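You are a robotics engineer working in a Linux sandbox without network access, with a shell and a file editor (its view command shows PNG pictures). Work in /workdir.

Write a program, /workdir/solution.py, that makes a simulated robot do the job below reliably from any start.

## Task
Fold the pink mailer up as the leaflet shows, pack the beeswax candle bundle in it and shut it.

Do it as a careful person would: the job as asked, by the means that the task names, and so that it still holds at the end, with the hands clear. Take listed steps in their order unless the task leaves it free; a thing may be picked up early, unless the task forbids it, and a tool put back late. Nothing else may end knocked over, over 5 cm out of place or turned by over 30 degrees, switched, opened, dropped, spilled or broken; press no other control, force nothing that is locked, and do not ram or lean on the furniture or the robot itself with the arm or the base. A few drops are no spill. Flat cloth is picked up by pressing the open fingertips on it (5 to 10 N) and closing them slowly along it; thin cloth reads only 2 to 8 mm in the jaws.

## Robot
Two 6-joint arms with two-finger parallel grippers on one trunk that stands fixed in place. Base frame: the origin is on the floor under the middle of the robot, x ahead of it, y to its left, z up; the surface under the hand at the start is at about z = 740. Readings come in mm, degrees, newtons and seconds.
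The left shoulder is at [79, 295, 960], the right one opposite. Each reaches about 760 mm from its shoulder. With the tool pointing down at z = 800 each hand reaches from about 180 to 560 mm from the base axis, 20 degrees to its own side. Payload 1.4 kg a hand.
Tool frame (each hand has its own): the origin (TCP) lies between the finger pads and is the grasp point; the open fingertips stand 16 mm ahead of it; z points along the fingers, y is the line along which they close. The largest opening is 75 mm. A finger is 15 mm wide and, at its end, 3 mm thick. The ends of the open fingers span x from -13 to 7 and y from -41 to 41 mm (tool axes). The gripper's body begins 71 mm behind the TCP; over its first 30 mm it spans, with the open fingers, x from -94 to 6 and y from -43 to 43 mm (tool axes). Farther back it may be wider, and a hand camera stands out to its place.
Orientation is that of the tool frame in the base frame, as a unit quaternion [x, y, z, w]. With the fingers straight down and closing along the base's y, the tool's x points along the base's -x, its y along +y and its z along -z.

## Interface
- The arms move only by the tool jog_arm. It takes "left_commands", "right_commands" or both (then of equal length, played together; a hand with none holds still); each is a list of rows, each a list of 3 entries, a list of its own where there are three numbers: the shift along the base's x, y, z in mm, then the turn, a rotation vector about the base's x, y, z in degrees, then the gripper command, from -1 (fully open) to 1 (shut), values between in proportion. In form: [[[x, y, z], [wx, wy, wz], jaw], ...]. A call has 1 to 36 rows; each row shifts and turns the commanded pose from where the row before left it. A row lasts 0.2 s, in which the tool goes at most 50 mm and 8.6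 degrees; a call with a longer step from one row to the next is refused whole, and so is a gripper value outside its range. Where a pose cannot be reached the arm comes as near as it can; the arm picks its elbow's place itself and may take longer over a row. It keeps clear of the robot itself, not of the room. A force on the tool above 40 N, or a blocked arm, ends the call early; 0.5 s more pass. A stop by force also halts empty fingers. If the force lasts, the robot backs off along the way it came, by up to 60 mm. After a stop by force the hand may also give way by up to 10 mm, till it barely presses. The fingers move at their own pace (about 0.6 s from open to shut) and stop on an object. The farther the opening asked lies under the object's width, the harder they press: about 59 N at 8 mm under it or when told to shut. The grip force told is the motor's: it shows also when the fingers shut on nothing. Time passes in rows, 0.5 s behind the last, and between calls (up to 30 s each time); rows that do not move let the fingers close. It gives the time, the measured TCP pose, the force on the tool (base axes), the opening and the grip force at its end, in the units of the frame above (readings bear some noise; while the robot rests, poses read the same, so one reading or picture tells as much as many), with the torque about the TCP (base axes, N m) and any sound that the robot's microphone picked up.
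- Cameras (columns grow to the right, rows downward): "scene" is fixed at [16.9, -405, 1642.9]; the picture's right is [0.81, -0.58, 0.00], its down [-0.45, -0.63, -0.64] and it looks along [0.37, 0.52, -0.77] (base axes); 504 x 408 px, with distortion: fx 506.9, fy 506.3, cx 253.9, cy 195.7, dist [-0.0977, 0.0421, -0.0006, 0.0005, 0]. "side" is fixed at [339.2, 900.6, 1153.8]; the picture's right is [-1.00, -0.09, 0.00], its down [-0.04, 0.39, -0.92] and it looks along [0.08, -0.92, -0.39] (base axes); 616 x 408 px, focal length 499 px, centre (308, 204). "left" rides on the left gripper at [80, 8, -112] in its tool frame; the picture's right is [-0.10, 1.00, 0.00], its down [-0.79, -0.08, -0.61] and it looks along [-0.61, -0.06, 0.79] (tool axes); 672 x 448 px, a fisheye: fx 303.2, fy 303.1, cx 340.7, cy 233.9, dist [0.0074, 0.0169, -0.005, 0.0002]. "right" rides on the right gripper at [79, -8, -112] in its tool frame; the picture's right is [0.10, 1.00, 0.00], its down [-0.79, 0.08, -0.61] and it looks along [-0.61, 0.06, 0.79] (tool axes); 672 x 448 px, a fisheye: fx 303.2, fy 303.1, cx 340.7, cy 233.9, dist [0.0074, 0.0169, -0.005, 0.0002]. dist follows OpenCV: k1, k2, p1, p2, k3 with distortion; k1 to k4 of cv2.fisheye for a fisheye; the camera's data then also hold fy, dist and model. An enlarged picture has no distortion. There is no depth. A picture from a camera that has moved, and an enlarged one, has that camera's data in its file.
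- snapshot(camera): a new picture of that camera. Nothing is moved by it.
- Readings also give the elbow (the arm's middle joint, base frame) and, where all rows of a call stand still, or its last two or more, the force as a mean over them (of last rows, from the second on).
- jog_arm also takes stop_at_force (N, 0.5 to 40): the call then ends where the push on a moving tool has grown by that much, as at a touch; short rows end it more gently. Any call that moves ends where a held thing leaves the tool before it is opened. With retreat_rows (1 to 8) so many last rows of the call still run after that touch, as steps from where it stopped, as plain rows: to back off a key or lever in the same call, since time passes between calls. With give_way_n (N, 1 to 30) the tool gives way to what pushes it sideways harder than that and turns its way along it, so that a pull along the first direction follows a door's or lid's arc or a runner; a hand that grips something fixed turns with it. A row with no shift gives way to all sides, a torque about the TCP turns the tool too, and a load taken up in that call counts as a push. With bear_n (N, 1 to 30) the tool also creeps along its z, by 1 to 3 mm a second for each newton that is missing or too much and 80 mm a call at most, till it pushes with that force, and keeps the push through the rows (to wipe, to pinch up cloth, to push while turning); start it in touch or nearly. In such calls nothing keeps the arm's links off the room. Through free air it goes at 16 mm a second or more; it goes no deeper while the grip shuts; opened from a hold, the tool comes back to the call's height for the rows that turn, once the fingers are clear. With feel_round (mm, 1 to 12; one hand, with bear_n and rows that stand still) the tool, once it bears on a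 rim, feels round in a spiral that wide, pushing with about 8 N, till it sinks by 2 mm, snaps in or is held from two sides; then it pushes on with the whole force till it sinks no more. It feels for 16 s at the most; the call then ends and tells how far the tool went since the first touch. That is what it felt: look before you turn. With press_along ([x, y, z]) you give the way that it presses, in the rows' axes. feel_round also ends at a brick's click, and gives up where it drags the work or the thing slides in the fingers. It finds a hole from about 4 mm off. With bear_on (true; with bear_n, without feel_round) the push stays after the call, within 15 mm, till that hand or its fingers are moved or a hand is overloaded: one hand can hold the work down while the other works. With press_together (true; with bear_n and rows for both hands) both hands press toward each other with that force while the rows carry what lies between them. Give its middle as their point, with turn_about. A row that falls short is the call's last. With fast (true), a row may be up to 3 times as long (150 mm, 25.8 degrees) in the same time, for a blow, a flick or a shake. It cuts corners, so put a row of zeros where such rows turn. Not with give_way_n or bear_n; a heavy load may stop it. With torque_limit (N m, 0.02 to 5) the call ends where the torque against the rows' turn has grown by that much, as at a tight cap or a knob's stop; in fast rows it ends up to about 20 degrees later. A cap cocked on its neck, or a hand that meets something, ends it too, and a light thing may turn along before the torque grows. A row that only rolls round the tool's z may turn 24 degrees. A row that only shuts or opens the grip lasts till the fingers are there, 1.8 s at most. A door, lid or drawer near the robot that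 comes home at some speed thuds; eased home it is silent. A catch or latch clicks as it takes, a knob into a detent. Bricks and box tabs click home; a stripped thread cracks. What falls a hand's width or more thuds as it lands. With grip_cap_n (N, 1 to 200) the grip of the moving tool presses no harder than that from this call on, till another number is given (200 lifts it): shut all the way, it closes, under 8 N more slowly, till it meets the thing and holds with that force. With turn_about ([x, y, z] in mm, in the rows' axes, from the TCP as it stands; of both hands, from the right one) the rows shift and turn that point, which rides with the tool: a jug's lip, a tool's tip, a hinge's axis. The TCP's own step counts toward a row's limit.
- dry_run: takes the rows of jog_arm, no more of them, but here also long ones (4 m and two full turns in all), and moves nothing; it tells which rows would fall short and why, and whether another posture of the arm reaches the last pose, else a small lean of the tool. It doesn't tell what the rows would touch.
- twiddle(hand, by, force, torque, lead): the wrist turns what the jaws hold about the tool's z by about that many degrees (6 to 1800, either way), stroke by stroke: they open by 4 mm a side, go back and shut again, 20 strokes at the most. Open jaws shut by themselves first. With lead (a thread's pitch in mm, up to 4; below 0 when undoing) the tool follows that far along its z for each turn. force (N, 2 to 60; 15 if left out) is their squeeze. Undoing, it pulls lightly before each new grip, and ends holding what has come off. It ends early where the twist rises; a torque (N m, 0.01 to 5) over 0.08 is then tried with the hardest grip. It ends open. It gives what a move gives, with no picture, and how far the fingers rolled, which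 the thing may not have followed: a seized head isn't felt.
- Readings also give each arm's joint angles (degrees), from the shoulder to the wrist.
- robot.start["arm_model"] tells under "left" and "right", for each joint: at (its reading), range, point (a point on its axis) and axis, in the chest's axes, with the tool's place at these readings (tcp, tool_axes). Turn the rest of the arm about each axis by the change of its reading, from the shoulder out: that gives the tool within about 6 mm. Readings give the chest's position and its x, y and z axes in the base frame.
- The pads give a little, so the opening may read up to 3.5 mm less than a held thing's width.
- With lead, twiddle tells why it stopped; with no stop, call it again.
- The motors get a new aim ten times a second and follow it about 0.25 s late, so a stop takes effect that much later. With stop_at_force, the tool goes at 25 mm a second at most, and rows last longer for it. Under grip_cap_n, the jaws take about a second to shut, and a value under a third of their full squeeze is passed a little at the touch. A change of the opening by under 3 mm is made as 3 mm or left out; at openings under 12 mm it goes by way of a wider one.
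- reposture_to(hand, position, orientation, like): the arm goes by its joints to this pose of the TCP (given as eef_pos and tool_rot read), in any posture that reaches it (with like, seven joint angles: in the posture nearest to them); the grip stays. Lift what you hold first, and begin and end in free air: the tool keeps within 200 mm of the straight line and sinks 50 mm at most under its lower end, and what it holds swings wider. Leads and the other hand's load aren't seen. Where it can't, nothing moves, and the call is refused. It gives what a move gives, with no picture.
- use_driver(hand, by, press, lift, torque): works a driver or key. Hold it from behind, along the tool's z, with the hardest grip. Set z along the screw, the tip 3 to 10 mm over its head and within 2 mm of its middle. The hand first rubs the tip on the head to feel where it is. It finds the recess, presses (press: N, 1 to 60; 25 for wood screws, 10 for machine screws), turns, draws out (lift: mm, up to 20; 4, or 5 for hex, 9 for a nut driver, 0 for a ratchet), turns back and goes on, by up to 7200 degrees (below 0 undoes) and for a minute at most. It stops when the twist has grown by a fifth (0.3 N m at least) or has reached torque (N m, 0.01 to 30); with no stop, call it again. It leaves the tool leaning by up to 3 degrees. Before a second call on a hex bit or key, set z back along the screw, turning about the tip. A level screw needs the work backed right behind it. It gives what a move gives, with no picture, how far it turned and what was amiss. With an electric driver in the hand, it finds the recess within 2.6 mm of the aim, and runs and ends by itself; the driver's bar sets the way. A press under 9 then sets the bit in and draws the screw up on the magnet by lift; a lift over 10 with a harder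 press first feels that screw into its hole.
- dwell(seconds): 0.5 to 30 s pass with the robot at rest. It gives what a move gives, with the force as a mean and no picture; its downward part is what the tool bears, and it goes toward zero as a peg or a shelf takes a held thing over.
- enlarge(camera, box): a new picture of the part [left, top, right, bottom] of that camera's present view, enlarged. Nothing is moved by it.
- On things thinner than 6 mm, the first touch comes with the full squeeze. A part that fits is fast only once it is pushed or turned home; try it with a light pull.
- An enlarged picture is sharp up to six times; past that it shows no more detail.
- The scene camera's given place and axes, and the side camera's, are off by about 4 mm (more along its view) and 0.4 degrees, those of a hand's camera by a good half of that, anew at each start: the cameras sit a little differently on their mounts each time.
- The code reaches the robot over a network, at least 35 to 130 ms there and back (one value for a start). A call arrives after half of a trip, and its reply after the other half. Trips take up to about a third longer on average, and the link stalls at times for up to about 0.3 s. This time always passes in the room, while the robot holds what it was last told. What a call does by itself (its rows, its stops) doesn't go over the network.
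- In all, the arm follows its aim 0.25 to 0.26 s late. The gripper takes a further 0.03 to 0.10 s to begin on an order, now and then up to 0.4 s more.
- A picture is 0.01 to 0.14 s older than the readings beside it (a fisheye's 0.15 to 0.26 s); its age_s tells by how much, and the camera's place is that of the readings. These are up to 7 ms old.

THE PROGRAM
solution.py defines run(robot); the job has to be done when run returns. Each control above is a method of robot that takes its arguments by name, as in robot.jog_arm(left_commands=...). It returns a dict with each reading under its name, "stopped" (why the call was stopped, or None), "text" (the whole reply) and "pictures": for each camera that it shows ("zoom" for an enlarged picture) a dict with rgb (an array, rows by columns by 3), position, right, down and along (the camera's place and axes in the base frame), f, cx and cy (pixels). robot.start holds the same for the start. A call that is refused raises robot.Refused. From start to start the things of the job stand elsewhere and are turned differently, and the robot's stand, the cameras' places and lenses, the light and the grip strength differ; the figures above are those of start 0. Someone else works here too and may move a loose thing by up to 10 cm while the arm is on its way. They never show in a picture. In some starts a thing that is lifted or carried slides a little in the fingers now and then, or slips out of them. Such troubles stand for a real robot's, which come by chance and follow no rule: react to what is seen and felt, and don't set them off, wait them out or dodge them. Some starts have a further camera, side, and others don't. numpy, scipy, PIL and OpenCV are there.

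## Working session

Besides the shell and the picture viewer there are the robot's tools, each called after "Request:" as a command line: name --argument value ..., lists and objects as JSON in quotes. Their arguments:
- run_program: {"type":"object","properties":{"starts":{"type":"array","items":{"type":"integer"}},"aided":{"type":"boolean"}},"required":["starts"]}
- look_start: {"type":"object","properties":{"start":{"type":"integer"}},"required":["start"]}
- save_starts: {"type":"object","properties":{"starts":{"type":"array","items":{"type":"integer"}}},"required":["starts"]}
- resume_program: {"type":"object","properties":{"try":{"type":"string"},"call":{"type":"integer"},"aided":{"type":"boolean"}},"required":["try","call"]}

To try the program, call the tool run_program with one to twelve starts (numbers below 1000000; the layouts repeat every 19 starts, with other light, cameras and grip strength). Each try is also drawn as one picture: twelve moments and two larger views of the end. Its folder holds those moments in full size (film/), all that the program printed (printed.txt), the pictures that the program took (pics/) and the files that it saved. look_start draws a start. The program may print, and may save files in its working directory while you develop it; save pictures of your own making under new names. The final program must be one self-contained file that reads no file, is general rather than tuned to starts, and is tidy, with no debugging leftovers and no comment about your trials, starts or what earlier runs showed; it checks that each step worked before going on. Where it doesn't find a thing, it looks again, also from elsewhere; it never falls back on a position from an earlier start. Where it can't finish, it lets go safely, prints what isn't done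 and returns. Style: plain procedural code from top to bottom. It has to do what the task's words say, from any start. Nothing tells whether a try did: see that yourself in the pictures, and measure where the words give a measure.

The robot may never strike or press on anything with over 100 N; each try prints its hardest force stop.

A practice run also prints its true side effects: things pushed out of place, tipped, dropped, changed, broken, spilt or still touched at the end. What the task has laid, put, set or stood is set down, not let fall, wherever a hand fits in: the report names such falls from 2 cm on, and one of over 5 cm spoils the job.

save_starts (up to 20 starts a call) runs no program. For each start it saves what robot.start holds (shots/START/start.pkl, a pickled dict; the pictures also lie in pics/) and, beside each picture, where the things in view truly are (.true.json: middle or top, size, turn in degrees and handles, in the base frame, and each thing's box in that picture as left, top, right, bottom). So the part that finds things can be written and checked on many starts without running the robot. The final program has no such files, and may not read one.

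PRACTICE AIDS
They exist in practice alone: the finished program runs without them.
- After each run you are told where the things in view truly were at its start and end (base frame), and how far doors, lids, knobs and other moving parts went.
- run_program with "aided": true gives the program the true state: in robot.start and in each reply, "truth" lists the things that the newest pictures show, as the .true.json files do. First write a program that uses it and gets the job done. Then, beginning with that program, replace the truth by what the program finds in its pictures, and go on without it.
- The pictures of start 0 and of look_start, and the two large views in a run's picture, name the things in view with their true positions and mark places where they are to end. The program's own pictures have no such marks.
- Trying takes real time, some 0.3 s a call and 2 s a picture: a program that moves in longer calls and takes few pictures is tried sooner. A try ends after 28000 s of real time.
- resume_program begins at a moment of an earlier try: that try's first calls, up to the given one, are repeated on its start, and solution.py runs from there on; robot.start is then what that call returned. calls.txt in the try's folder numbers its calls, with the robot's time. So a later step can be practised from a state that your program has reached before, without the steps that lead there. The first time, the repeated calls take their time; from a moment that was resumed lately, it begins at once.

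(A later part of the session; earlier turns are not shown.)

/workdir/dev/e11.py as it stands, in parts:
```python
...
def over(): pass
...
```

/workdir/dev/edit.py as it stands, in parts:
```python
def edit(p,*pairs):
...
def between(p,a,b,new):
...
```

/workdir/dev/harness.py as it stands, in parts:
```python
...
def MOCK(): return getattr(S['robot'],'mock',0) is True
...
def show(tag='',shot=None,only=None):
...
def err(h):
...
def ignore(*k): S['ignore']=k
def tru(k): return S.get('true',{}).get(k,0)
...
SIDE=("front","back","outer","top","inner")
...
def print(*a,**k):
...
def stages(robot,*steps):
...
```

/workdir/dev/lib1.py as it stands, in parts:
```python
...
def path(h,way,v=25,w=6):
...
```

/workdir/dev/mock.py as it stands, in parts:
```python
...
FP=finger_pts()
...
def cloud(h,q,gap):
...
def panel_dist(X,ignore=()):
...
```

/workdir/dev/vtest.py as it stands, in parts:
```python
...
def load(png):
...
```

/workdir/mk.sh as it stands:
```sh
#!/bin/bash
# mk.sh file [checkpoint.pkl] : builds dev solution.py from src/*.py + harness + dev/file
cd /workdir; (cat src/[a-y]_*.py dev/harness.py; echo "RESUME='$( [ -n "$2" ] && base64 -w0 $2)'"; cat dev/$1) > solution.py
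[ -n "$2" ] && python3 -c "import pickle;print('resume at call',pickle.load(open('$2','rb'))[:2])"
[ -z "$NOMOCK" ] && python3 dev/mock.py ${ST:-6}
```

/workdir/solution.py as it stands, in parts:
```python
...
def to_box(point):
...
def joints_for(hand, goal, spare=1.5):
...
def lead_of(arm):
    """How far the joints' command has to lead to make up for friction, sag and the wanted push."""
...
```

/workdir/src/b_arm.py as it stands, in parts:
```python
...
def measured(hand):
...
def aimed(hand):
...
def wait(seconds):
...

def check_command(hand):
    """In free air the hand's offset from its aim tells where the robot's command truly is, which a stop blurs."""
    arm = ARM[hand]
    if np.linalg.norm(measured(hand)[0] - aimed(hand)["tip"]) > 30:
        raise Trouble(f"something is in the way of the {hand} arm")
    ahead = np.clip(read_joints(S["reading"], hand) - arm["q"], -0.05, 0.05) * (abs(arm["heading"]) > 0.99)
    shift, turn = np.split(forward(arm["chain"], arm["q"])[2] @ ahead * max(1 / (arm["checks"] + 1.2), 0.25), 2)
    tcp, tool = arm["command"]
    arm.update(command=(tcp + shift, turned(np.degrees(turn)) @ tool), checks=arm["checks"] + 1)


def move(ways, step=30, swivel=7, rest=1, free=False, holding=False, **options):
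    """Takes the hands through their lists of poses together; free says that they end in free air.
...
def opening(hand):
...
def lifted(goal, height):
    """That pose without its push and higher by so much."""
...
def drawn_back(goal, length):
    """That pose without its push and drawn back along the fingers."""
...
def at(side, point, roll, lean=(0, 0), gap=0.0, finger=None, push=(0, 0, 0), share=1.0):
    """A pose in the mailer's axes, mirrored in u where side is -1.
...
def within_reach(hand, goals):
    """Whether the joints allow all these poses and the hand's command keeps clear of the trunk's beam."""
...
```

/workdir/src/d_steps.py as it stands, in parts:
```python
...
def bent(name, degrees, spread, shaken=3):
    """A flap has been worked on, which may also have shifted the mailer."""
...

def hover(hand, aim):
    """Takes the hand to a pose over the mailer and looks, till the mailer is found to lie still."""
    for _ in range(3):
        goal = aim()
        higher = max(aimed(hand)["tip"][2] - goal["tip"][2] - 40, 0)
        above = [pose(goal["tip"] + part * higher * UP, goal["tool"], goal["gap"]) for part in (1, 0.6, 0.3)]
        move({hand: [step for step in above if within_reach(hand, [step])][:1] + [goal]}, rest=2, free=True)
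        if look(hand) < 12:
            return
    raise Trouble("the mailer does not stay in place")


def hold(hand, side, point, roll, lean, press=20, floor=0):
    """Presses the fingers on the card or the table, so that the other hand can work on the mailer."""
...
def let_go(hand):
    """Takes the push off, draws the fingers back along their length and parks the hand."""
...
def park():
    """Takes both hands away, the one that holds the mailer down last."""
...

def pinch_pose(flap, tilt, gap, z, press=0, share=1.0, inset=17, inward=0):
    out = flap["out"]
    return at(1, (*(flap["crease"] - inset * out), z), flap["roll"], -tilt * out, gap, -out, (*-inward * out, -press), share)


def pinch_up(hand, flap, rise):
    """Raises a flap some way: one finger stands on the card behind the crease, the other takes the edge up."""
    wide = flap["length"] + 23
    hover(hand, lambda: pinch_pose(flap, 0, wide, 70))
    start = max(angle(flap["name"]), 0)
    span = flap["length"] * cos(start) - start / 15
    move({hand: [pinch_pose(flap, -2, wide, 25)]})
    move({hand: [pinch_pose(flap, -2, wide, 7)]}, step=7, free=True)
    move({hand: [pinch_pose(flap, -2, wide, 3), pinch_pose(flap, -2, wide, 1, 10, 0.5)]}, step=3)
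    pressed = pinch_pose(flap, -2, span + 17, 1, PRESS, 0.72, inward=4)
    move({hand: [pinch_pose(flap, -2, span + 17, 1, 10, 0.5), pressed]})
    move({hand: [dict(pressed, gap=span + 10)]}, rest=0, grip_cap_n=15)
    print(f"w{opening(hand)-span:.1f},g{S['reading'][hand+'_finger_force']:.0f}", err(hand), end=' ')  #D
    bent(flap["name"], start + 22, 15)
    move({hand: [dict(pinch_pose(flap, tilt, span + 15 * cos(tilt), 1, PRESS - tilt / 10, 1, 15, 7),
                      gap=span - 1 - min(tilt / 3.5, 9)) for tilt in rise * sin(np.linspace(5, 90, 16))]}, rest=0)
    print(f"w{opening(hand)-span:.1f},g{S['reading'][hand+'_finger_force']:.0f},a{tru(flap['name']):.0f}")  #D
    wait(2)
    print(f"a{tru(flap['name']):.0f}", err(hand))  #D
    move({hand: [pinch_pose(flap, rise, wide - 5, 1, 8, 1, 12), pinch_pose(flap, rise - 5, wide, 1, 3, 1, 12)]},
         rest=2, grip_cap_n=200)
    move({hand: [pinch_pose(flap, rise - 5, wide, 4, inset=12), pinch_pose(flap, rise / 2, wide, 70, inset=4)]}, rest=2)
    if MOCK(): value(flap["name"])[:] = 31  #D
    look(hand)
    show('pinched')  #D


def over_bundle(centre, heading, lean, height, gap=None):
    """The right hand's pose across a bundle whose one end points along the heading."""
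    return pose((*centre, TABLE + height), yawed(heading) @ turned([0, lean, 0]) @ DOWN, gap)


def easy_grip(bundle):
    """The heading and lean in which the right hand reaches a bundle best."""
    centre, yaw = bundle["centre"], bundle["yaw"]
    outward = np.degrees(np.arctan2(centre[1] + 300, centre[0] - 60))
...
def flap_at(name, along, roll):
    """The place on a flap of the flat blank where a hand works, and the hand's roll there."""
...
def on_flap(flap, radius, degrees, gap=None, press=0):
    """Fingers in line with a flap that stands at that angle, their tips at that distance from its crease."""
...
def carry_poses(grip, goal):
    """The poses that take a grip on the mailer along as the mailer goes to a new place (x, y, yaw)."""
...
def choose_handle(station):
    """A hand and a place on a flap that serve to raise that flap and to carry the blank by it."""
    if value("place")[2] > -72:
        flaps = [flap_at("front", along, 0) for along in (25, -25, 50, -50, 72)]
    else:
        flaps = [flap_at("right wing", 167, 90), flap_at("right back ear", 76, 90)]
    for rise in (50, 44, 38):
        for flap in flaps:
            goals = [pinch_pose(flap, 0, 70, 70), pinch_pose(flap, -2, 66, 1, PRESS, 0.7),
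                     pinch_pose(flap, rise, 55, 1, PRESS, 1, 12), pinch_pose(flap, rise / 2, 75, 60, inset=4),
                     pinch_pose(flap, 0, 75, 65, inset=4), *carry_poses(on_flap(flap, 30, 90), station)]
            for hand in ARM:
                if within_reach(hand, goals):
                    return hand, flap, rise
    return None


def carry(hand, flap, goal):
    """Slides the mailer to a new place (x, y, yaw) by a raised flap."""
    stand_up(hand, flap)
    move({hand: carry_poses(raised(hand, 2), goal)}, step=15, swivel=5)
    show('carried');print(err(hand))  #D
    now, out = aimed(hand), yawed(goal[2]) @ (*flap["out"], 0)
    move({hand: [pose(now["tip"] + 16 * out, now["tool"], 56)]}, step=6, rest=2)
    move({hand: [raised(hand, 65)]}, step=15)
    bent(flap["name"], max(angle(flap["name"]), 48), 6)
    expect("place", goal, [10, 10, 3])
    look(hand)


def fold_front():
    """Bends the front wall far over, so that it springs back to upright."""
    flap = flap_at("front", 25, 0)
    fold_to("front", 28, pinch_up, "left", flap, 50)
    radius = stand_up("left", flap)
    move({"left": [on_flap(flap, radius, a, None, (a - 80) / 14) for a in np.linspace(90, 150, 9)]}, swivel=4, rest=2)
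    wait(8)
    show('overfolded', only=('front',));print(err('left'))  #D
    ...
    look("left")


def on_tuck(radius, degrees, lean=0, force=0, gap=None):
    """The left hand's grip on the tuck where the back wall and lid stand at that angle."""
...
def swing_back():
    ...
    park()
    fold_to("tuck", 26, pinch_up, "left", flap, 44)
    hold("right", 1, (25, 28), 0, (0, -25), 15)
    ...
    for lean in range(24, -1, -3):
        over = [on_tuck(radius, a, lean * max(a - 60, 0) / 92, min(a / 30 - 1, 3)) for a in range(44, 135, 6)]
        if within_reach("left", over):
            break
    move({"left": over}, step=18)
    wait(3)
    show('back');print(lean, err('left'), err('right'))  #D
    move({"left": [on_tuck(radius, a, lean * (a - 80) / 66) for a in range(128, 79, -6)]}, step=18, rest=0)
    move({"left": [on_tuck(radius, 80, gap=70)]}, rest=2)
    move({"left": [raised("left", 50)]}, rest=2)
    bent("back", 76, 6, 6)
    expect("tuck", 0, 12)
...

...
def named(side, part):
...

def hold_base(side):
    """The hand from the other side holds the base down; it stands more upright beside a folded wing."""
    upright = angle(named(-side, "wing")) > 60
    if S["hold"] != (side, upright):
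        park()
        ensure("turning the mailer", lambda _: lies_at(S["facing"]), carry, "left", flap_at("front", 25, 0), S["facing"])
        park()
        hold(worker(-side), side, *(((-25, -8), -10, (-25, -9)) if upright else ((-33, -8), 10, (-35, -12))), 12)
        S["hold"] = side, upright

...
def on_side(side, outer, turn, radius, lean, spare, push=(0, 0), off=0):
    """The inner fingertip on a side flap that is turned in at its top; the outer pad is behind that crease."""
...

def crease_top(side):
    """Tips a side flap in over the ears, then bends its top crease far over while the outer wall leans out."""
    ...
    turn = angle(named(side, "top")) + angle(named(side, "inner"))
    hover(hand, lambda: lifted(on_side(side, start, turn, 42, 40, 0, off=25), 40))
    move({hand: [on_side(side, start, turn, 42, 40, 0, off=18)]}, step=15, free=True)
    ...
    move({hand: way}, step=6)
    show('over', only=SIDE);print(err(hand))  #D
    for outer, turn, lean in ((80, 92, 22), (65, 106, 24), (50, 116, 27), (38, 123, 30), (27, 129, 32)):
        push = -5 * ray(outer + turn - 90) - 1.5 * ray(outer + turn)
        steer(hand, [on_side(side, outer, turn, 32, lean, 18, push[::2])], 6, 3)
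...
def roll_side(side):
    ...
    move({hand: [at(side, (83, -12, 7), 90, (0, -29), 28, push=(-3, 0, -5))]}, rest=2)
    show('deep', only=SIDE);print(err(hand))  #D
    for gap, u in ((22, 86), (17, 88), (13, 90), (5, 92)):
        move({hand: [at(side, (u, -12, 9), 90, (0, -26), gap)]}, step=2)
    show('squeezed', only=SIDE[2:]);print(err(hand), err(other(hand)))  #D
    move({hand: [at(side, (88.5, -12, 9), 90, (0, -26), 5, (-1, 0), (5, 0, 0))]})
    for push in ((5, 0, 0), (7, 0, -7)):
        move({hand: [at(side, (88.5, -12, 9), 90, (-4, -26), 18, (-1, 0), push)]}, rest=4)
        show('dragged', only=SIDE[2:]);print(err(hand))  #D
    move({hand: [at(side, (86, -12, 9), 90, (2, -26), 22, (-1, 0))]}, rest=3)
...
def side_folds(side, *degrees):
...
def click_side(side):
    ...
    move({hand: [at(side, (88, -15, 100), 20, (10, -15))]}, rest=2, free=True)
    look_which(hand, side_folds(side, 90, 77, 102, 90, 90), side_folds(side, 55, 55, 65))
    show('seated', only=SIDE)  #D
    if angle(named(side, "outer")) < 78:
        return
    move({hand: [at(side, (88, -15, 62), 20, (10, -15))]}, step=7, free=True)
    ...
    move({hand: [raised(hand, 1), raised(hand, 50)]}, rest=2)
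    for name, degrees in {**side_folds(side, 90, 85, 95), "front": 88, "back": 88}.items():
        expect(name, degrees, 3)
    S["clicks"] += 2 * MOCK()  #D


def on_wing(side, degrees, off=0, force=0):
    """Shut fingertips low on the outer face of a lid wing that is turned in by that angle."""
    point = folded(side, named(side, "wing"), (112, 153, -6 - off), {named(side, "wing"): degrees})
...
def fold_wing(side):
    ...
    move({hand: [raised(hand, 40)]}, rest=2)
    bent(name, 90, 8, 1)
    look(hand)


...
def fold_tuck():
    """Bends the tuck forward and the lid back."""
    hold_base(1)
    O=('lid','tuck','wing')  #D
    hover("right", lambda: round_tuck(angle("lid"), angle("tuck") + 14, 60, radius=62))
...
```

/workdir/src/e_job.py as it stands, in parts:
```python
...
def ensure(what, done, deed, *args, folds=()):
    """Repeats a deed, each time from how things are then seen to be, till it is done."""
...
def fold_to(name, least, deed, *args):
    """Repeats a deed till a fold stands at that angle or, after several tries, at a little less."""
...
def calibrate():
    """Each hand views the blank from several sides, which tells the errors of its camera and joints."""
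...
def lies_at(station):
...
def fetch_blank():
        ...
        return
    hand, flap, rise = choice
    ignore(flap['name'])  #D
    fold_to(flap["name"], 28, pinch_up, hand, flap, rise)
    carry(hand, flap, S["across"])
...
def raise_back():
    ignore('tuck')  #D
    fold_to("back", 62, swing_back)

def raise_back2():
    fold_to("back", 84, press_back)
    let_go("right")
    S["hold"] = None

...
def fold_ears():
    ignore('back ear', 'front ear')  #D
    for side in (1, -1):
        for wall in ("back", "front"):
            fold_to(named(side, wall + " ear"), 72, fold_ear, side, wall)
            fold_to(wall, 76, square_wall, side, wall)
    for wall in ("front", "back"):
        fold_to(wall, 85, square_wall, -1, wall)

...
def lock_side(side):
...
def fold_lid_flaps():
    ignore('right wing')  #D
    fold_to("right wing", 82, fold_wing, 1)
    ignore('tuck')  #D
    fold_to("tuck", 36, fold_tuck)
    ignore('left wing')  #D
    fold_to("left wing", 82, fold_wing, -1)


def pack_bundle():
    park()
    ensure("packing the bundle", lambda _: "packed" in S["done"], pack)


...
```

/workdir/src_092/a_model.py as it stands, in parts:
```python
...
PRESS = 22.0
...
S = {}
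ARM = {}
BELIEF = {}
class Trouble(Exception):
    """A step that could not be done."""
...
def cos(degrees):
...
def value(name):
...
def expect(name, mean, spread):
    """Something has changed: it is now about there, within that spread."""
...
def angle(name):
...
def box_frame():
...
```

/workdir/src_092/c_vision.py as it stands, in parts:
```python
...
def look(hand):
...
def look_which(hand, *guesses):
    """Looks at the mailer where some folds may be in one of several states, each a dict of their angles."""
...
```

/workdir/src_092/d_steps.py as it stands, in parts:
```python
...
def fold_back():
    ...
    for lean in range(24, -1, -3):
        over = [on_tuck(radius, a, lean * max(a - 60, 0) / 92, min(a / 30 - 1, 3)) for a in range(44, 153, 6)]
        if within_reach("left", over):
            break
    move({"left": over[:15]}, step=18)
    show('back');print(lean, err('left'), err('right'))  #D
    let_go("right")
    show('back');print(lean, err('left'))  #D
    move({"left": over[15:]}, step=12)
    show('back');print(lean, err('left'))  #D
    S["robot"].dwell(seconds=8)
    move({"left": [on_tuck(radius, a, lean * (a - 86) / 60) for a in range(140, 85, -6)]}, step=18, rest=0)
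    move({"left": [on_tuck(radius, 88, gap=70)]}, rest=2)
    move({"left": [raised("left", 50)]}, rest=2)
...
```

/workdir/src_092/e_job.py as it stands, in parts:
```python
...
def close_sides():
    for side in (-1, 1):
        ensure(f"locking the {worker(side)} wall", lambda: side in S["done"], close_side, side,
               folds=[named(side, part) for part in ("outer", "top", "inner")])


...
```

```bash
cd /workdir && cp -r src src_093 && python3 - <<'E'
import sys;sys.path.insert(0,'dev')
from edit import *
edit('src/b_arm.py',
('''    if np.linalg.norm(measured(hand)[0] - aimed(hand)["tip"]) > 30:
        raise Trouble(f"something is in the way of the {hand} arm")
''','''    check_way(hand, 30)
'''),
('''def check_command(hand):''','''def check_way(hand, limit):
    if np.linalg.norm(measured(hand)[0] - aimed(hand)["tip"]) > limit:
        raise Trouble(f"something is in the way of the {hand} hand")


def check_command(hand):'''))
between('src/d_steps.py','def pinch_pose','def over_bundle','''def pinch_pose(flap, tilt, gap, z, press=0, share=1.0, inset=17, inward=0):
    out = flap["out"]
    return at(1, (*(flap["crease"] - inset * out), z), flap["roll"], -tilt * out, gap, -out, (*-inward * out, -press), share)


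def pinch_rise(hand, flap):
    """The tilts through which the hand can take a pinched flap up, each with the poses to hold and to leave it."""
    wide, rise = flap["length"] + 23, []
    for tilt in range(0, 52, 3):
        held = pinch_pose(flap, tilt, flap["length"] + 17 * cos(tilt), 1, PRESS - tilt / 10, inward=5)
        leaving = [pinch_pose(flap, tilt, wide - 5, 1, 8, 1, 12), pinch_pose(flap, tilt - 5, wide, 1, 3, 1, 12),
                   pinch_pose(flap, tilt - 5, wide, 4, inset=12), pinch_pose(flap, tilt / 2, wide, 70, inset=4)]
        if not within_reach(hand, [held, *leaving]):
            break
        rise.append((held, leaving))
    return rise


def pinch_up(hand, flap):
    """Raises a flap some way: one finger stands on the card behind the crease, the other takes the edge up.

    It goes in short steps, since the jaws need time to follow the edge.
    """
    wide = flap["length"] + 23
    hover(hand, lambda: pinch_pose(flap, 0, wide, 70))
    start, rise = max(angle(flap["name"]), 0), pinch_rise(hand, flap)
    span = flap["length"] * cos(start) - start / 15
    if len(rise) < 8:
        raise Trouble(f"the {flap['name']} is out of reach")
    move({hand: [pinch_pose(flap, -2, wide, 25)]})
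    move({hand: [pinch_pose(flap, -2, wide, 7)]}, step=7, free=True)
    move({hand: [pinch_pose(flap, -2, wide, 3), pinch_pose(flap, -2, wide, 1, 10, 0.5)]}, step=3)
    pressed = pinch_pose(flap, -2, span + 17, 1, PRESS, 0.72, inward=4)
    move({hand: [pinch_pose(flap, -2, span + 17, 1, 10, 0.5), pressed]})
    move({hand: [dict(pressed, gap=span + 10)]}, rest=0, grip_cap_n=15)
    print(f"w{opening(hand)-span:.1f},g{S['reading'][hand+'_finger_force']:.0f}", end=' ')  #D
    bent(flap["name"], start + 25, 15)
    for held, leaving in rise[:max(len(rise) - int(start / 4), 8)]:
        move({hand: [dict(held, gap=span - 14)]}, rest=0)
        print(f"{tru(flap['name']):.0f}g{S['reading'][hand+'_finger_force']:.0f}", end=' ')  #D
        if S["reading"][hand + "_finger_force"] < 2:
            break
    wait(2)
    print(f"a{tru(flap['name']):.0f}", err(hand))  #D
    move({hand: leaving[:2]}, rest=2, grip_cap_n=200)
    move({hand: leaving[2:]}, rest=2)
    if MOCK(): value(flap["name"])[:] = 31  #D
    look(hand)
    show('pinched')  #D


''')
between('src/d_steps.py','    for rise in (50, 44, 38):','def carry(','''    choices = [(len(pinch_rise(hand, flap)), hand, flap) for flap in flaps for hand in ARM if within_reach(hand, [
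        pinch_pose(flap, 0, 70, 70), pinch_pose(flap, -2, 66, 1, PRESS, 0.7), pinch_pose(flap, 0, 75, 65, inset=4),
        *carry_poses(on_flap(flap, 30, 90), station)])]
    steps, *choice = max(choices, key=lambda each: each[0], default=[0])
    return choice if steps > 13 else None


''')
edit('src/d_steps.py',
('fold_to("front", 28, pinch_up, "left", flap, 50)','fold_to("front", 28, pinch_up, "left", flap)'),
('fold_to("tuck", 26, pinch_up, "left", flap, 44)','fold_to("tuck", 26, pinch_up, "left", flap)'),
('''for a in range(44, 135, 6)]
        if within_reach("left", over):
            break
    move({"left": over}, step=18)
    wait(3)
    show('back');print(lean, err('left'), err('right'))  #D
    move({"left": [on_tuck(radius, a, lean * (a - 80) / 66) for a in range(128, 79, -6)]}, step=18, rest=0)
    move({"left": [on_tuck(radius, 80, gap=70)]}, rest=2)
''','''for a in range(44, 153, 6)]
        if within_reach("left", over):
            break
    move({"left": over[:14]}, step=18)
    let_go("right")
    S["hold"] = None
    move({"left": over[14:]}, step=12)
    wait(7)
    show('back');print(lean, err('left'))  #D
    move({"left": [on_tuck(radius, a, lean * (a - 86) / 60) for a in range(140, 85, -6)]}, step=18, rest=0)
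    move({"left": [on_tuck(radius, 88, gap=70)]}, rest=2)
'''),
('bent("back", 76, 6, 6)','bent("back", 81, 6, 6)'),
('''def hold_base(side):
    """The hand from the other side holds the base down; it stands more upright beside a folded wing."""
    upright = angle(named(-side, "wing")) > 60
''','''def hold_base(side, upright=False):
    """The hand from the other side holds the base down; it stands more upright where the lid is worked on."""
'''),
('''    hover(hand, lambda: lifted(on_side(side, start, turn, 42, 40, 0, off=25), 40))''',
 '''    hover(hand, lambda: drawn_back(on_side(side, start, turn, 42, 40, 0, off=22), 50))'''),
('''    show('over', only=SIDE);print(err(hand))  #D
''','''    show('over', only=SIDE);print(err(hand))  #D
    check_way(hand, 20)
'''),
('''    show('deep', only=SIDE);print(err(hand))  #D
''','''    show('deep', only=SIDE);print(err(hand))  #D
    check_way(hand, 26)
'''),
('''    move({hand: [at(side, (88.5, -12, 9), 90, (0, -26), 5, (-1, 0), (5, 0, 0))]})
    for push in ((5, 0, 0), (7, 0, -7)):
        move({hand: [at(side, (88.5, -12, 9), 90, (-4, -26), 18, (-1, 0), push)]}, rest=4)
''','''    for press in (5, 11, 17):
        move({hand: [wedged(side, press)]}, rest=2)
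'''),
('''def crease_top(side):''','''def wedged(side, press):
    """The inner fingertip pushes the inner wall's foot outward, against the outer pad on the wall's top corner."""
    goal = at(side, (88.5, -12, 8), 90, (-8, -26), 15, (-1, 0), (3, 0, -press))
    goal["push"][3:] -= 500 * side * box_frame()[0][:, 1]
    return goal


def crease_top(side):'''),
('''side_folds(side, 90, 77, 102, 90, 90), side_folds(side, 55, 55, 65))''','''*(side_folds(side, *state) for state in ((90, 77, 102, 90, 90), (55, 55, 65), (60, 10, 5))))'''),
('''    if angle(named(side, "outer")) < 78:
        return''','''    if angle(named(side, "outer")) < 78 and S["clicks"] < 2:
        return'''),
('''    for name, degrees in {**side_folds(side, 90, 85, 95), "front": 88, "back": 88}.items():
        expect(name, degrees, 3)
    S["clicks"] += 2 * MOCK()  #D
''','''    S["clicks"] += 2 * MOCK()  #D
    if S["clicks"] >= 2:
        for name, degrees in {**side_folds(side, 90, 85, 95, 90, 90), "front": 88, "back": 88}.items():
            settled(name, degrees, 1.5)
'''),
('''    hold_base(side)
    start = angle(name) - 4
    hover(hand, lambda: drawn_back(on_wing''','''    hold_base(side, upright=True)
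    start = angle(name) - 4
    hover(hand, lambda: drawn_back(on_wing'''),
('''    bent(name, 90, 8, 1)
    look(hand)
''','''    bent("lid", angle("lid"), 4, 2)
    look_which(hand, *({name: degrees} for degrees in (88, 62, 35, 8)))
'''),
('''    hold_base(1)
    O=''','''    hold_base(1, upright=True)
    O='''),
('''def hover(''','''def settled(name, degrees, spread):
    """A fold is now known to stand at that angle, whatever was believed before."""
    slot = BELIEF["slot"][name]
    BELIEF["cov"][slot, :] = BELIEF["cov"][:, slot] = 0
    expect(name, degrees, spread)


def hover('''))
edit('src/e_job.py',
('''    hand, flap, rise = choice''','''    hand, flap = choice'''),
('pinch_up, hand, flap, rise)','pinch_up, hand, flap)'),
('fold_to("back", 62, swing_back)','fold_to("back", 74, swing_back)'),
('''    fold_to("back", 84, press_back)
    let_go("right")
    S["hold"] = None''','''    fold_to("back", 85, press_back)
    if S["hold"]:
        let_go("right")
        S["hold"] = None'''),
('''    for side in (1, -1):
        for wall in ("back", "front"):
            fold_to(named''','''    for side in (-1, 1):
        for wall in ("back", "front"):
            fold_to(named'''),
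('fold_to(wall, 85, square_wall, -1, wall)','fold_to(wall, 85, square_wall, 1, wall)'),
('''    ignore('right wing')  #D
    fold_to("right wing", 82, fold_wing, 1)
    ignore('tuck')  #D
    fold_to("tuck", 36, fold_tuck)
    ignore('left wing')  #D
    fold_to("left wing", 82, fold_wing, -1)
''','''    for side in (-1, 1):
        fold_to(named(side, "wing"), 82, fold_wing, side)
    fold_to("tuck", 36, fold_tuck)
'''),
('''    park()
    ensure("packing''','''    face_mailer()
    ensure("packing'''))
edit('src/d_steps.py',('''        park()
        ensure("turning the mailer", lambda _: lies_at(S["facing"]), carry, "left", flap_at("front", 25, 0), S["facing"])
        park()
        hold(''','''        face_mailer()
        hold('''),
('''def hold_base(''','''def face_mailer():
    """Parks the hands and brings the mailer back to its place, should it have strayed."""
    park()
    ensure("turning the mailer", lambda _: lies_at(S["facing"]), carry, "left", flap_at("front", 25, 0), S["facing"])
    park()


def hold_base('''))
E
cat > dev/s1.py <<'E'
def ears1():
    for wall in ("back", "front"):
        fold_to(named(-1, wall + " ear"), 72, fold_ear, -1, wall);fold_to(wall, 76, square_wall, -1, wall)
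def side1(): lock_side(1)
def side2(): lock_side(-1)
def cal2(): calibrate()
def run(robot): stages(robot,find_mailer,calibrate,clear_bundle,bring_blank,cal2,raise_front,raise_back,raise_back2,turn_mailer,ears1,fold_ears,side1,side2,fold_lid_flaps,pack_bundle,close_mailer)
E
cat dev/mock.py | head -70; cat mockall.sh
```

```text
import sys,pickle,json,io,contextlib,numpy as np,cv2
sys.path.insert(0,'/workdir')
from scipy.spatial.transform import Rotation as Rot
import solution as so
def grid(*ax): return np.array(np.meshgrid(*ax)).reshape(3,-1).T
def finger_pts():
    P=[]
    for h in list(np.arange(0,30,2.5))+list(np.arange(30,81,4.)):
        x0=-np.interp(h,[0,36,50,58,63,80],[7,37,58,78,94,94]);t=np.interp(h,[0,60,62,80],[2.5,18,22,22])
        for x in np.linspace(x0,6,int((6-x0)/4)+2): P+= [(x,0,-h),(x,t,-h)]
    return np.array(P)
FP=finger_pts()
BODY=np.vstack([grid(np.linspace(-94,6,21),np.linspace(-43,43,18),[-82,-100]),
  np.array([(-44+29*np.cos(a),29*np.sin(a),-h) for a in np.linspace(0,6.28,24) for h in range(100,216,6)]),
  grid(np.arange(-15,80,4.),[-5,5],[-140,-150]),grid(np.linspace(70,104,8),np.linspace(-22,22,9),np.linspace(-118,-155,8))])
def ball(r,n=60):
    k=np.arange(n)+.5;z=1-2*k/n;a=k*2.39996;return r*np.c_[np.sqrt(1-z*z)*np.cos(a),np.sqrt(1-z*z)*np.sin(a),z]
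def cloud(h,q,gap):
    a=so.ARM[h];tcp,R,Jm,P=so.forward(a['chain'],q+np.radians(so.value(h+' joints')));tip=tcp+so.value(h+' shift')+R@so.TIP
    f=FP+[0,gap/2,0];F=np.vstack([f,f*[1,-1,1]])@R.T+tip
    w=tip+R@[-44,0,-187];d=P[4]-w;d/=np.linalg.norm(d)
    rest=[BODY@R.T+tip]+[w+d*k+ball(35,150) for k in(50,70)]+[P[3]+ball(38)]+[P[3]+(P[2]-P[3])*k+ball(40) for k in(.2,.4,.6,.8,1)]
    return F,np.vstack(rest)
from scipy.spatial import cKDTree
MASK={}
for n,p in so.PANELS.items():
    m=np.ones((700,700),'u1');cv2.fillPoly(m,[((p['outline']+350)*16).astype('i4')],0,shift=4);MASK[n]=cv2.distanceTransform(m,cv2.DIST_L2,5)
def panel_dist(X,ignore=()):
    L=so.to_box(X);out={}
    for n,(R,t) in so.panel_places().items():
        if any(i==n or n.endswith(' '+i) for i in ignore): continue
        l=(X-t)@R;ij=np.clip(np.round(l[:,:2]+350).astype(int),0,699);d=np.hypot(MASK[n][ij[:,1],ij[:,0]],np.maximum(abs(l[:,2]-1.3)-1.3,0));k=d.argmin();out[n]=(d[k],L[k])
    return out
REC={}
def record():
    st=so.S.get('stage');r=REC.setdefault(st,{});C={h:cloud(h,so.ARM[h]['q'],so.ARM[h]['gap']) for h in so.ARM};A={h:np.vstack(C[h]) for h in C}
    def put(k,d,info=''):
        if d<r.get(k,(99,))[0]: r[k]=(d,info)
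    put('hands',cKDTree(A['left'][::3]).query(A['right'][::3],distance_upper_bound=60)[0].min(),f"{so.aimed('left')['tip'].round()}{so.aimed('right')['tip'].round()}")
    for h in C:
        X=np.vstack(cloud(h,so.ARM[h]['q']+so.lead_of(so.ARM[h]),so.ARM[h]['gap']));X=X[X[:,0]<230];X=X[abs(X[:,1])<460]
        tp=so.to_box(so.aimed(h)['tip']).round()
        if len(X): put(h[0]+' beam',np.hypot(np.maximum(X[:,0]-150,0),np.maximum(abs(X[:,2]-875)-45,0)).min(),tp)
        put(h[0]+' table',np.vstack([C[h][1],C[h][0][np.tile(FP[:,2]<-25,2)]])[:,2].min()-740,tp)
        lo,hi=so.ARM[h]['chain']['range'].T;m=np.degrees(np.minimum(so.ARM[h]['q']-lo,hi-so.ARM[h]['q']));put(h[0]+' joint',m.min(),f'J{m.argmin()+1}{tp}')
        if 1:
            X=np.vstack([C[h][1],C[h][0][np.tile(FP[:,2]<-12,2)]])
            for n,(d,p) in panel_dist(X,so.S.get('ignore',())).items():
                if p[2]>14: put(h[0]+' '+n,d,f'tip{tp}@{p.round()}')
class Mock:
    mock=True
    class Refused(Exception): pass
    def __init__(s,st):
        s.start=pickle.load(open(f'/workdir/shots/{st%19}/start.pkl','rb'));s.start['truth']=json.load(open(f'/workdir/shots/{st%19}/pics/000_scene.true.json'))['things']
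        s.P={h:so.read_pose(s.start,h) for h in('left','right')};s.r=dict(s.start,text='',truth=[],stopped=None)
    def jog_arm(s,**k):
        r=dict(s.r);n=0
        for h in s.P:
            n=max(n,len(k.get(h+'_commands',[])));a=so.ARM[h];r[h+'_gripper_width']=max(a['gap'],2)
            if h+'_commands' in k and so.inverse(a['chain'],*a['command']) is None: print('command out of reach',file=sys.stderr)
            r[h+'_joint angles']=np.insert(np.degrees(a['q']),2,0);p,R=so.forward(a['chain'],a['q'])[:2];r[h+'_eef_pos']=p;r[h+'_tool_rot']=Rot.from_matrix(R).as_quat()
        r['clock']+=.6+.2*n;s.r=r;return r
    def snapshot(s,**k): return s.r
    def enlarge(s,**k): return s.r
    def dwell(s,**k): return s.r
_move=so.move
def move(ways,step=30,swivel=7,rest=1,free=False,**k):
    steps={h:so.in_steps(h,g,min(step,20),min(swivel,6)) for h,g in ways.items()};keep={h:(so.ARM[h]['q'],so.ARM[h]['gap'],so.ARM[h]['push']) for h in ways}
    for i in range(max(map(len,steps.values()))):
        for h,g in steps.items():
#!/bin/bash
# mockall.sh 'grep-pattern' starts...
p=$1; shift
for i in "$@"; do echo $i; done | xargs -P2 -I{} sh -c "python3 dev/mock.py {} 2>&1 | grep -v '^mock ok' | grep -E '$p' | cut -c1-330 | sed 's/^/{} /'"
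```

```bash
cd /workdir && sed -i "s/r\[h+'_gripper_width'\]=max(a\['gap'\],2)/r[h+'_gripper_width']=max(a['gap'],2);r[h+'_finger_force']=10/" dev/mock.py && tail -32 dev/mock.py | cut -c1-260; ST=6 ./mk.sh s1.py 2>&1 | cut -c1-250 | tail -60
```

```text
    def enlarge(s,**k): return s.r
    def dwell(s,**k): return s.r
_move=so.move
def move(ways,step=30,swivel=7,rest=1,free=False,**k):
    steps={h:so.in_steps(h,g,min(step,20),min(swivel,6)) for h,g in ways.items()};keep={h:(so.ARM[h]['q'],so.ARM[h]['gap'],so.ARM[h]['push']) for h in ways}
    for i in range(max(map(len,steps.values()))):
        for h,g in steps.items():
            g=g[min(i,len(g)-1)];q=so.joints_for(h,g,-99)
            if q is None or so.joints_for(h,g) is None: print('UNREACH',so.S.get('stage'),h,so.to_box(g['tip']),None if q is None else np.degrees(q).round(),file=sys.stderr);raise SystemExit
            so.ARM[h].update(q=q,gap=g['gap'],push=g['push'])
        record()
    for h in ways: so.ARM[h].update(q=keep[h][0],gap=keep[h][1],push=keep[h][2])
    _move(ways,step,swivel,rest,False,**k)
so.move=move
def see(p):
    if so.doubt('place')[0]>200: b=so.S['true']['box'];so.value('place')[:]=b[0],b[1],b[3]
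    so.BELIEF['cov']=np.eye(len(so.BELIEF['cov']))*.3;so.S['votes']=(99,0);return True
so.find_bundle=lambda p:dict(centre=np.array(so.S['true']['bundle'][:2]) if so.S['stage']=='clear_bundle' else np.array(so.S['aside']),yaw=so.S['true']['bundle'][3] if so.S['stage']=='clear_bundle' else 0,whole=True)
so.top_view=lambda p,h:(np.array([[so.EDGE.get(so.layout(),100),0]]),0,np.array([True]))
so.settle=lambda p,q:(0,np.zeros(1),0);so.see=see;so.take_picture=lambda c:dict(name=c);so.see_fingertips=lambda p:None
if __name__=='__main__':
    m=Mock(int(sys.argv[1]));b=io.StringIO()
    try:
        with contextlib.redirect_stdout(b): so.run(m)
        print('mock ok',round(m.r['clock']))
    except SystemExit: pass
    except Exception as e:
        import traceback;print(b.getvalue()[-300:]);print(''.join(traceback.format_tb(e.__traceback__)[-3:]),repr(e))
    lim=lambda k:45 if k=='hands' else 28 if 'beam' in k else 7
    for st,r in REC.items():
        o='; '.join(f'{k} {d:.0f} {i}' for k,(d,i) in r.items() if d<lim(k))
        if o: print(st+':',o.replace('. ',' ').replace('  ',' ').replace('.]',']'))
mock ok 798
raise_back: l joint 3 J4[ 10 -90 100]
raise_back2: l lid 0 tip[10 54 43]@[27 61 55]; l right wing 0 tip[10 36 39]@[ 89 68 126]; l back 0 tip[10 50 43]@[30 62 52]; l left wing 6 tip[10 18 24]@[-94 77 128]
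ears1: l left front ear 0 tip[-120 -76  13]@[-141 -64  21]; l left back ear 0 tip[-122  68  15]@[-127  61  27]
fold_ears: r front 0 tip[ 86 -70 38]@[ 92 -68 50]; r right wing 0 tip[111 72 95]@[116 65 107]
side1: r right wing 0 tip[ 96 -10 50]@[125 41 137]; r right back ear 5 tip[ 86 -12  9]@[97 1 41]; r right front ear 0 tip[ 83 -12 11]@[97 -6 27]; r beam 17 [ 96 -12  9]; hands 26 [368 33 742][364 -96 749]
side2: l left front ear 0 tip[-83 -12 11]@[-97 -6 27]; l left back ear 4 tip[-86 -12  9]@[-97  1 37]; l left wing 5 tip[-96 -10 50]@[-125  48 140]; l beam 17 [-96 -12  9]; hands 25 [364 96 749][368 -33 742]
fold_lid_flaps: l lid 2 tip[-58 44 100]@[-86 52 114]; l left wing 0 tip[-111  64 100]@[-126  56 125]; r lid 0 tip[ 55 113 139]@[ 83 54 156]; r tuck 0 tip[ 55 49 182]@[ 58 52 196]; r right wing 0 tip[113 50 100]@[117 42 112]; r right inner 7 tip[33 -8
pack_bundle: hands 44 [368 25 742][432 -63 955]; r front 4 tip[ 0 7 11]@[ 25 -55 56]
close_mailer: l left wing 3 tip[-74 60 30]@[-89 57 55]; l back 0 tip[-74 64 30]@[-85 57 48]; l left back ear 0 tip[-74 60 30]@[-92 55 35]; l left outer 0 tip[-74 60 30]@[-95 55 37]; l left top 1 tip[-74 60 30]@[-89 53 55]; l left inner 1 tip[-74 60 3
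```

```bash
cd /workdir && cat > dev/w1.py <<'E'
import sys;sys.path.insert(0,'/workdir/dev')
from mock import *
from solution import *
n,name,A,B,St=pickle.load(open('/workdir/runs/093_start4/ck_side1.pkl','rb'));ARM.update(A);BELIEF.update(B);S.update(St)
value('place')[:]=376,0,-90
for h in ARM: value(h+' joints')[:]=0;value(h+' shift')[:]=0;ARM[h]['heading']=np.zeros(6)
for k,v in {**side_folds(1,90,80,100,90,90),**side_folds(-1,90,80,100,90,90),'front':88,'back':88,'lid':0,'tuck':0,'left wing':0,'right wing':0}.items(): value(k)[:]=v
def test(tag,gw,gh):
    C={};Cc={}
    for h,g in (('right',gw),('left',gh)):
        ARM[h].update(q=joints_for(h,g,-99),push=g['push'],gap=g['gap'])
        C[h]=cloud(h,ARM[h]['q'],g['gap']);Cc[h]=np.vstack(cloud(h,ARM[h]['q']+lead_of(ARM[h]),g['gap']))
    X=Cc['right'];beam=np.hypot(np.maximum(X[:,0]-150,0),np.maximum(abs(X[:,2]-875)-45,0)).min()
    d,i=cKDTree(np.vstack(C['left'])).query(np.vstack(C['right']));dc=cKDTree(Cc['left']).query(Cc['right'])[0].min()
    P={h:panel_dist(np.vstack([C[h][1],C[h][0][np.tile(FP[:,2]<-12,2)]])) for h in C}
    print(tag,f'beam {beam:.0f} hands {d.min():.0f} cmd {dc:.0f} at',to_box(np.vstack(C['right'])[d.argmin()]).round(),*[f'{h[0]}:{k} {v[0]:.0f}' for h in P for k,v in P[h].items() if v[0]<10 and k in('front','back','lid','right wing','left top','left wing')])
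H=lambda p=(-33,-8),r=10,l=(-35,-12):at(1,(*p,2),r,l,push=(0,0,-12))
def W(lu,lv,v,press,tq,gap=15):
    g=at(1,(88.5,v,8),90,(lu,lv),gap,(-1,0),(3,0,-press));g['push'][3:]-=tq*box_frame()[0][:,1];return g
test('old drag',at(1,(88.5,-12,9),90,(-4,-26),18,(-1,0),(7,0,-7)),H())
test('old deep',at(1,(83,-12,7),90,(0,-29),28,push=(-3,0,-5)),H())
for a in ((-8,-26,-12,17,500),(-8,-26,-12,11,500),(-6,-26,-12,11,450,13),(-6,-23,-16,11,450,13),(-6,-23,-14,14,450,13)): test(a,W(*a),H())
for h in (H((-36,-8),10,(-38,-12)),H((-33,-8),0,(-35,-12)),H((-33,-8),20,(-35,-12)),H((-33,0),10,(-35,-12)),H((-33,-8),10,(-40,-12))): test('h',W(-6,-23,-14,14,450,13),h)
E
python3 dev/w1.py
```

```text
Traceback (most recent call last):
  File "/workdir/dev/w1.py", line 20, in <module>
    test('old drag',at(1,(88.5,-12,9),90,(-4,-26),18,(-1,0),(7,0,-7)),H())
    ~~~~^^^^^^^^^^^^^^^^^^^^^^^^^^^^^^^^^^^^^^^^^^^^^^^^^^^^^^^^^^^^^^^^^^
  File "/workdir/dev/w1.py", line 16, in test
    print(tag,f'beam {beam:.0f} hands {d.min():.0f} cmd {dc:.0f} at',to_box(np.vstack(C['right'])[d.argmin()]).round(),*[f'{h[0]}:{k} {v[0]:.0f}' for h in P for k,v in P[h].items() if v[0]<10 and k in('front','back','lid','right wing','left top','left wing')])
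    ~~~~~^^^^^^^^^^^^^^^^^^^^^^^^^^^^^^^^^^^^^^^^^^^^^^^^^^^^^^^^^^^^^^^^^^^^^^^^^^^^^^^^^^^^^^^^^^^^^^^^^^^^^^^^^^^^^^^^^^^^^^^^^^^^^^^^^^^^^^^^^^^^^^^^^^^^^^^^^^^^^^^^^^^^^^^^^^^^^^^^^^^^^^^^^^^^^^^^^^^^^^^^^^^^^^^^^^^^^^^^^^^^^^^^^^^^^^^^^^^^^^^^^^^^^^^^^^^
  File "/workdir/solution.py", line 1789, in print
    if MOCK(): return _print(*a,**k)
       ~~~~^^
  File "/workdir/solution.py", line 1750, in MOCK
    def MOCK(): return getattr(S['robot'],'mock',0) is True
                               ~^^^^^^^^^
KeyError: 'robot'
```

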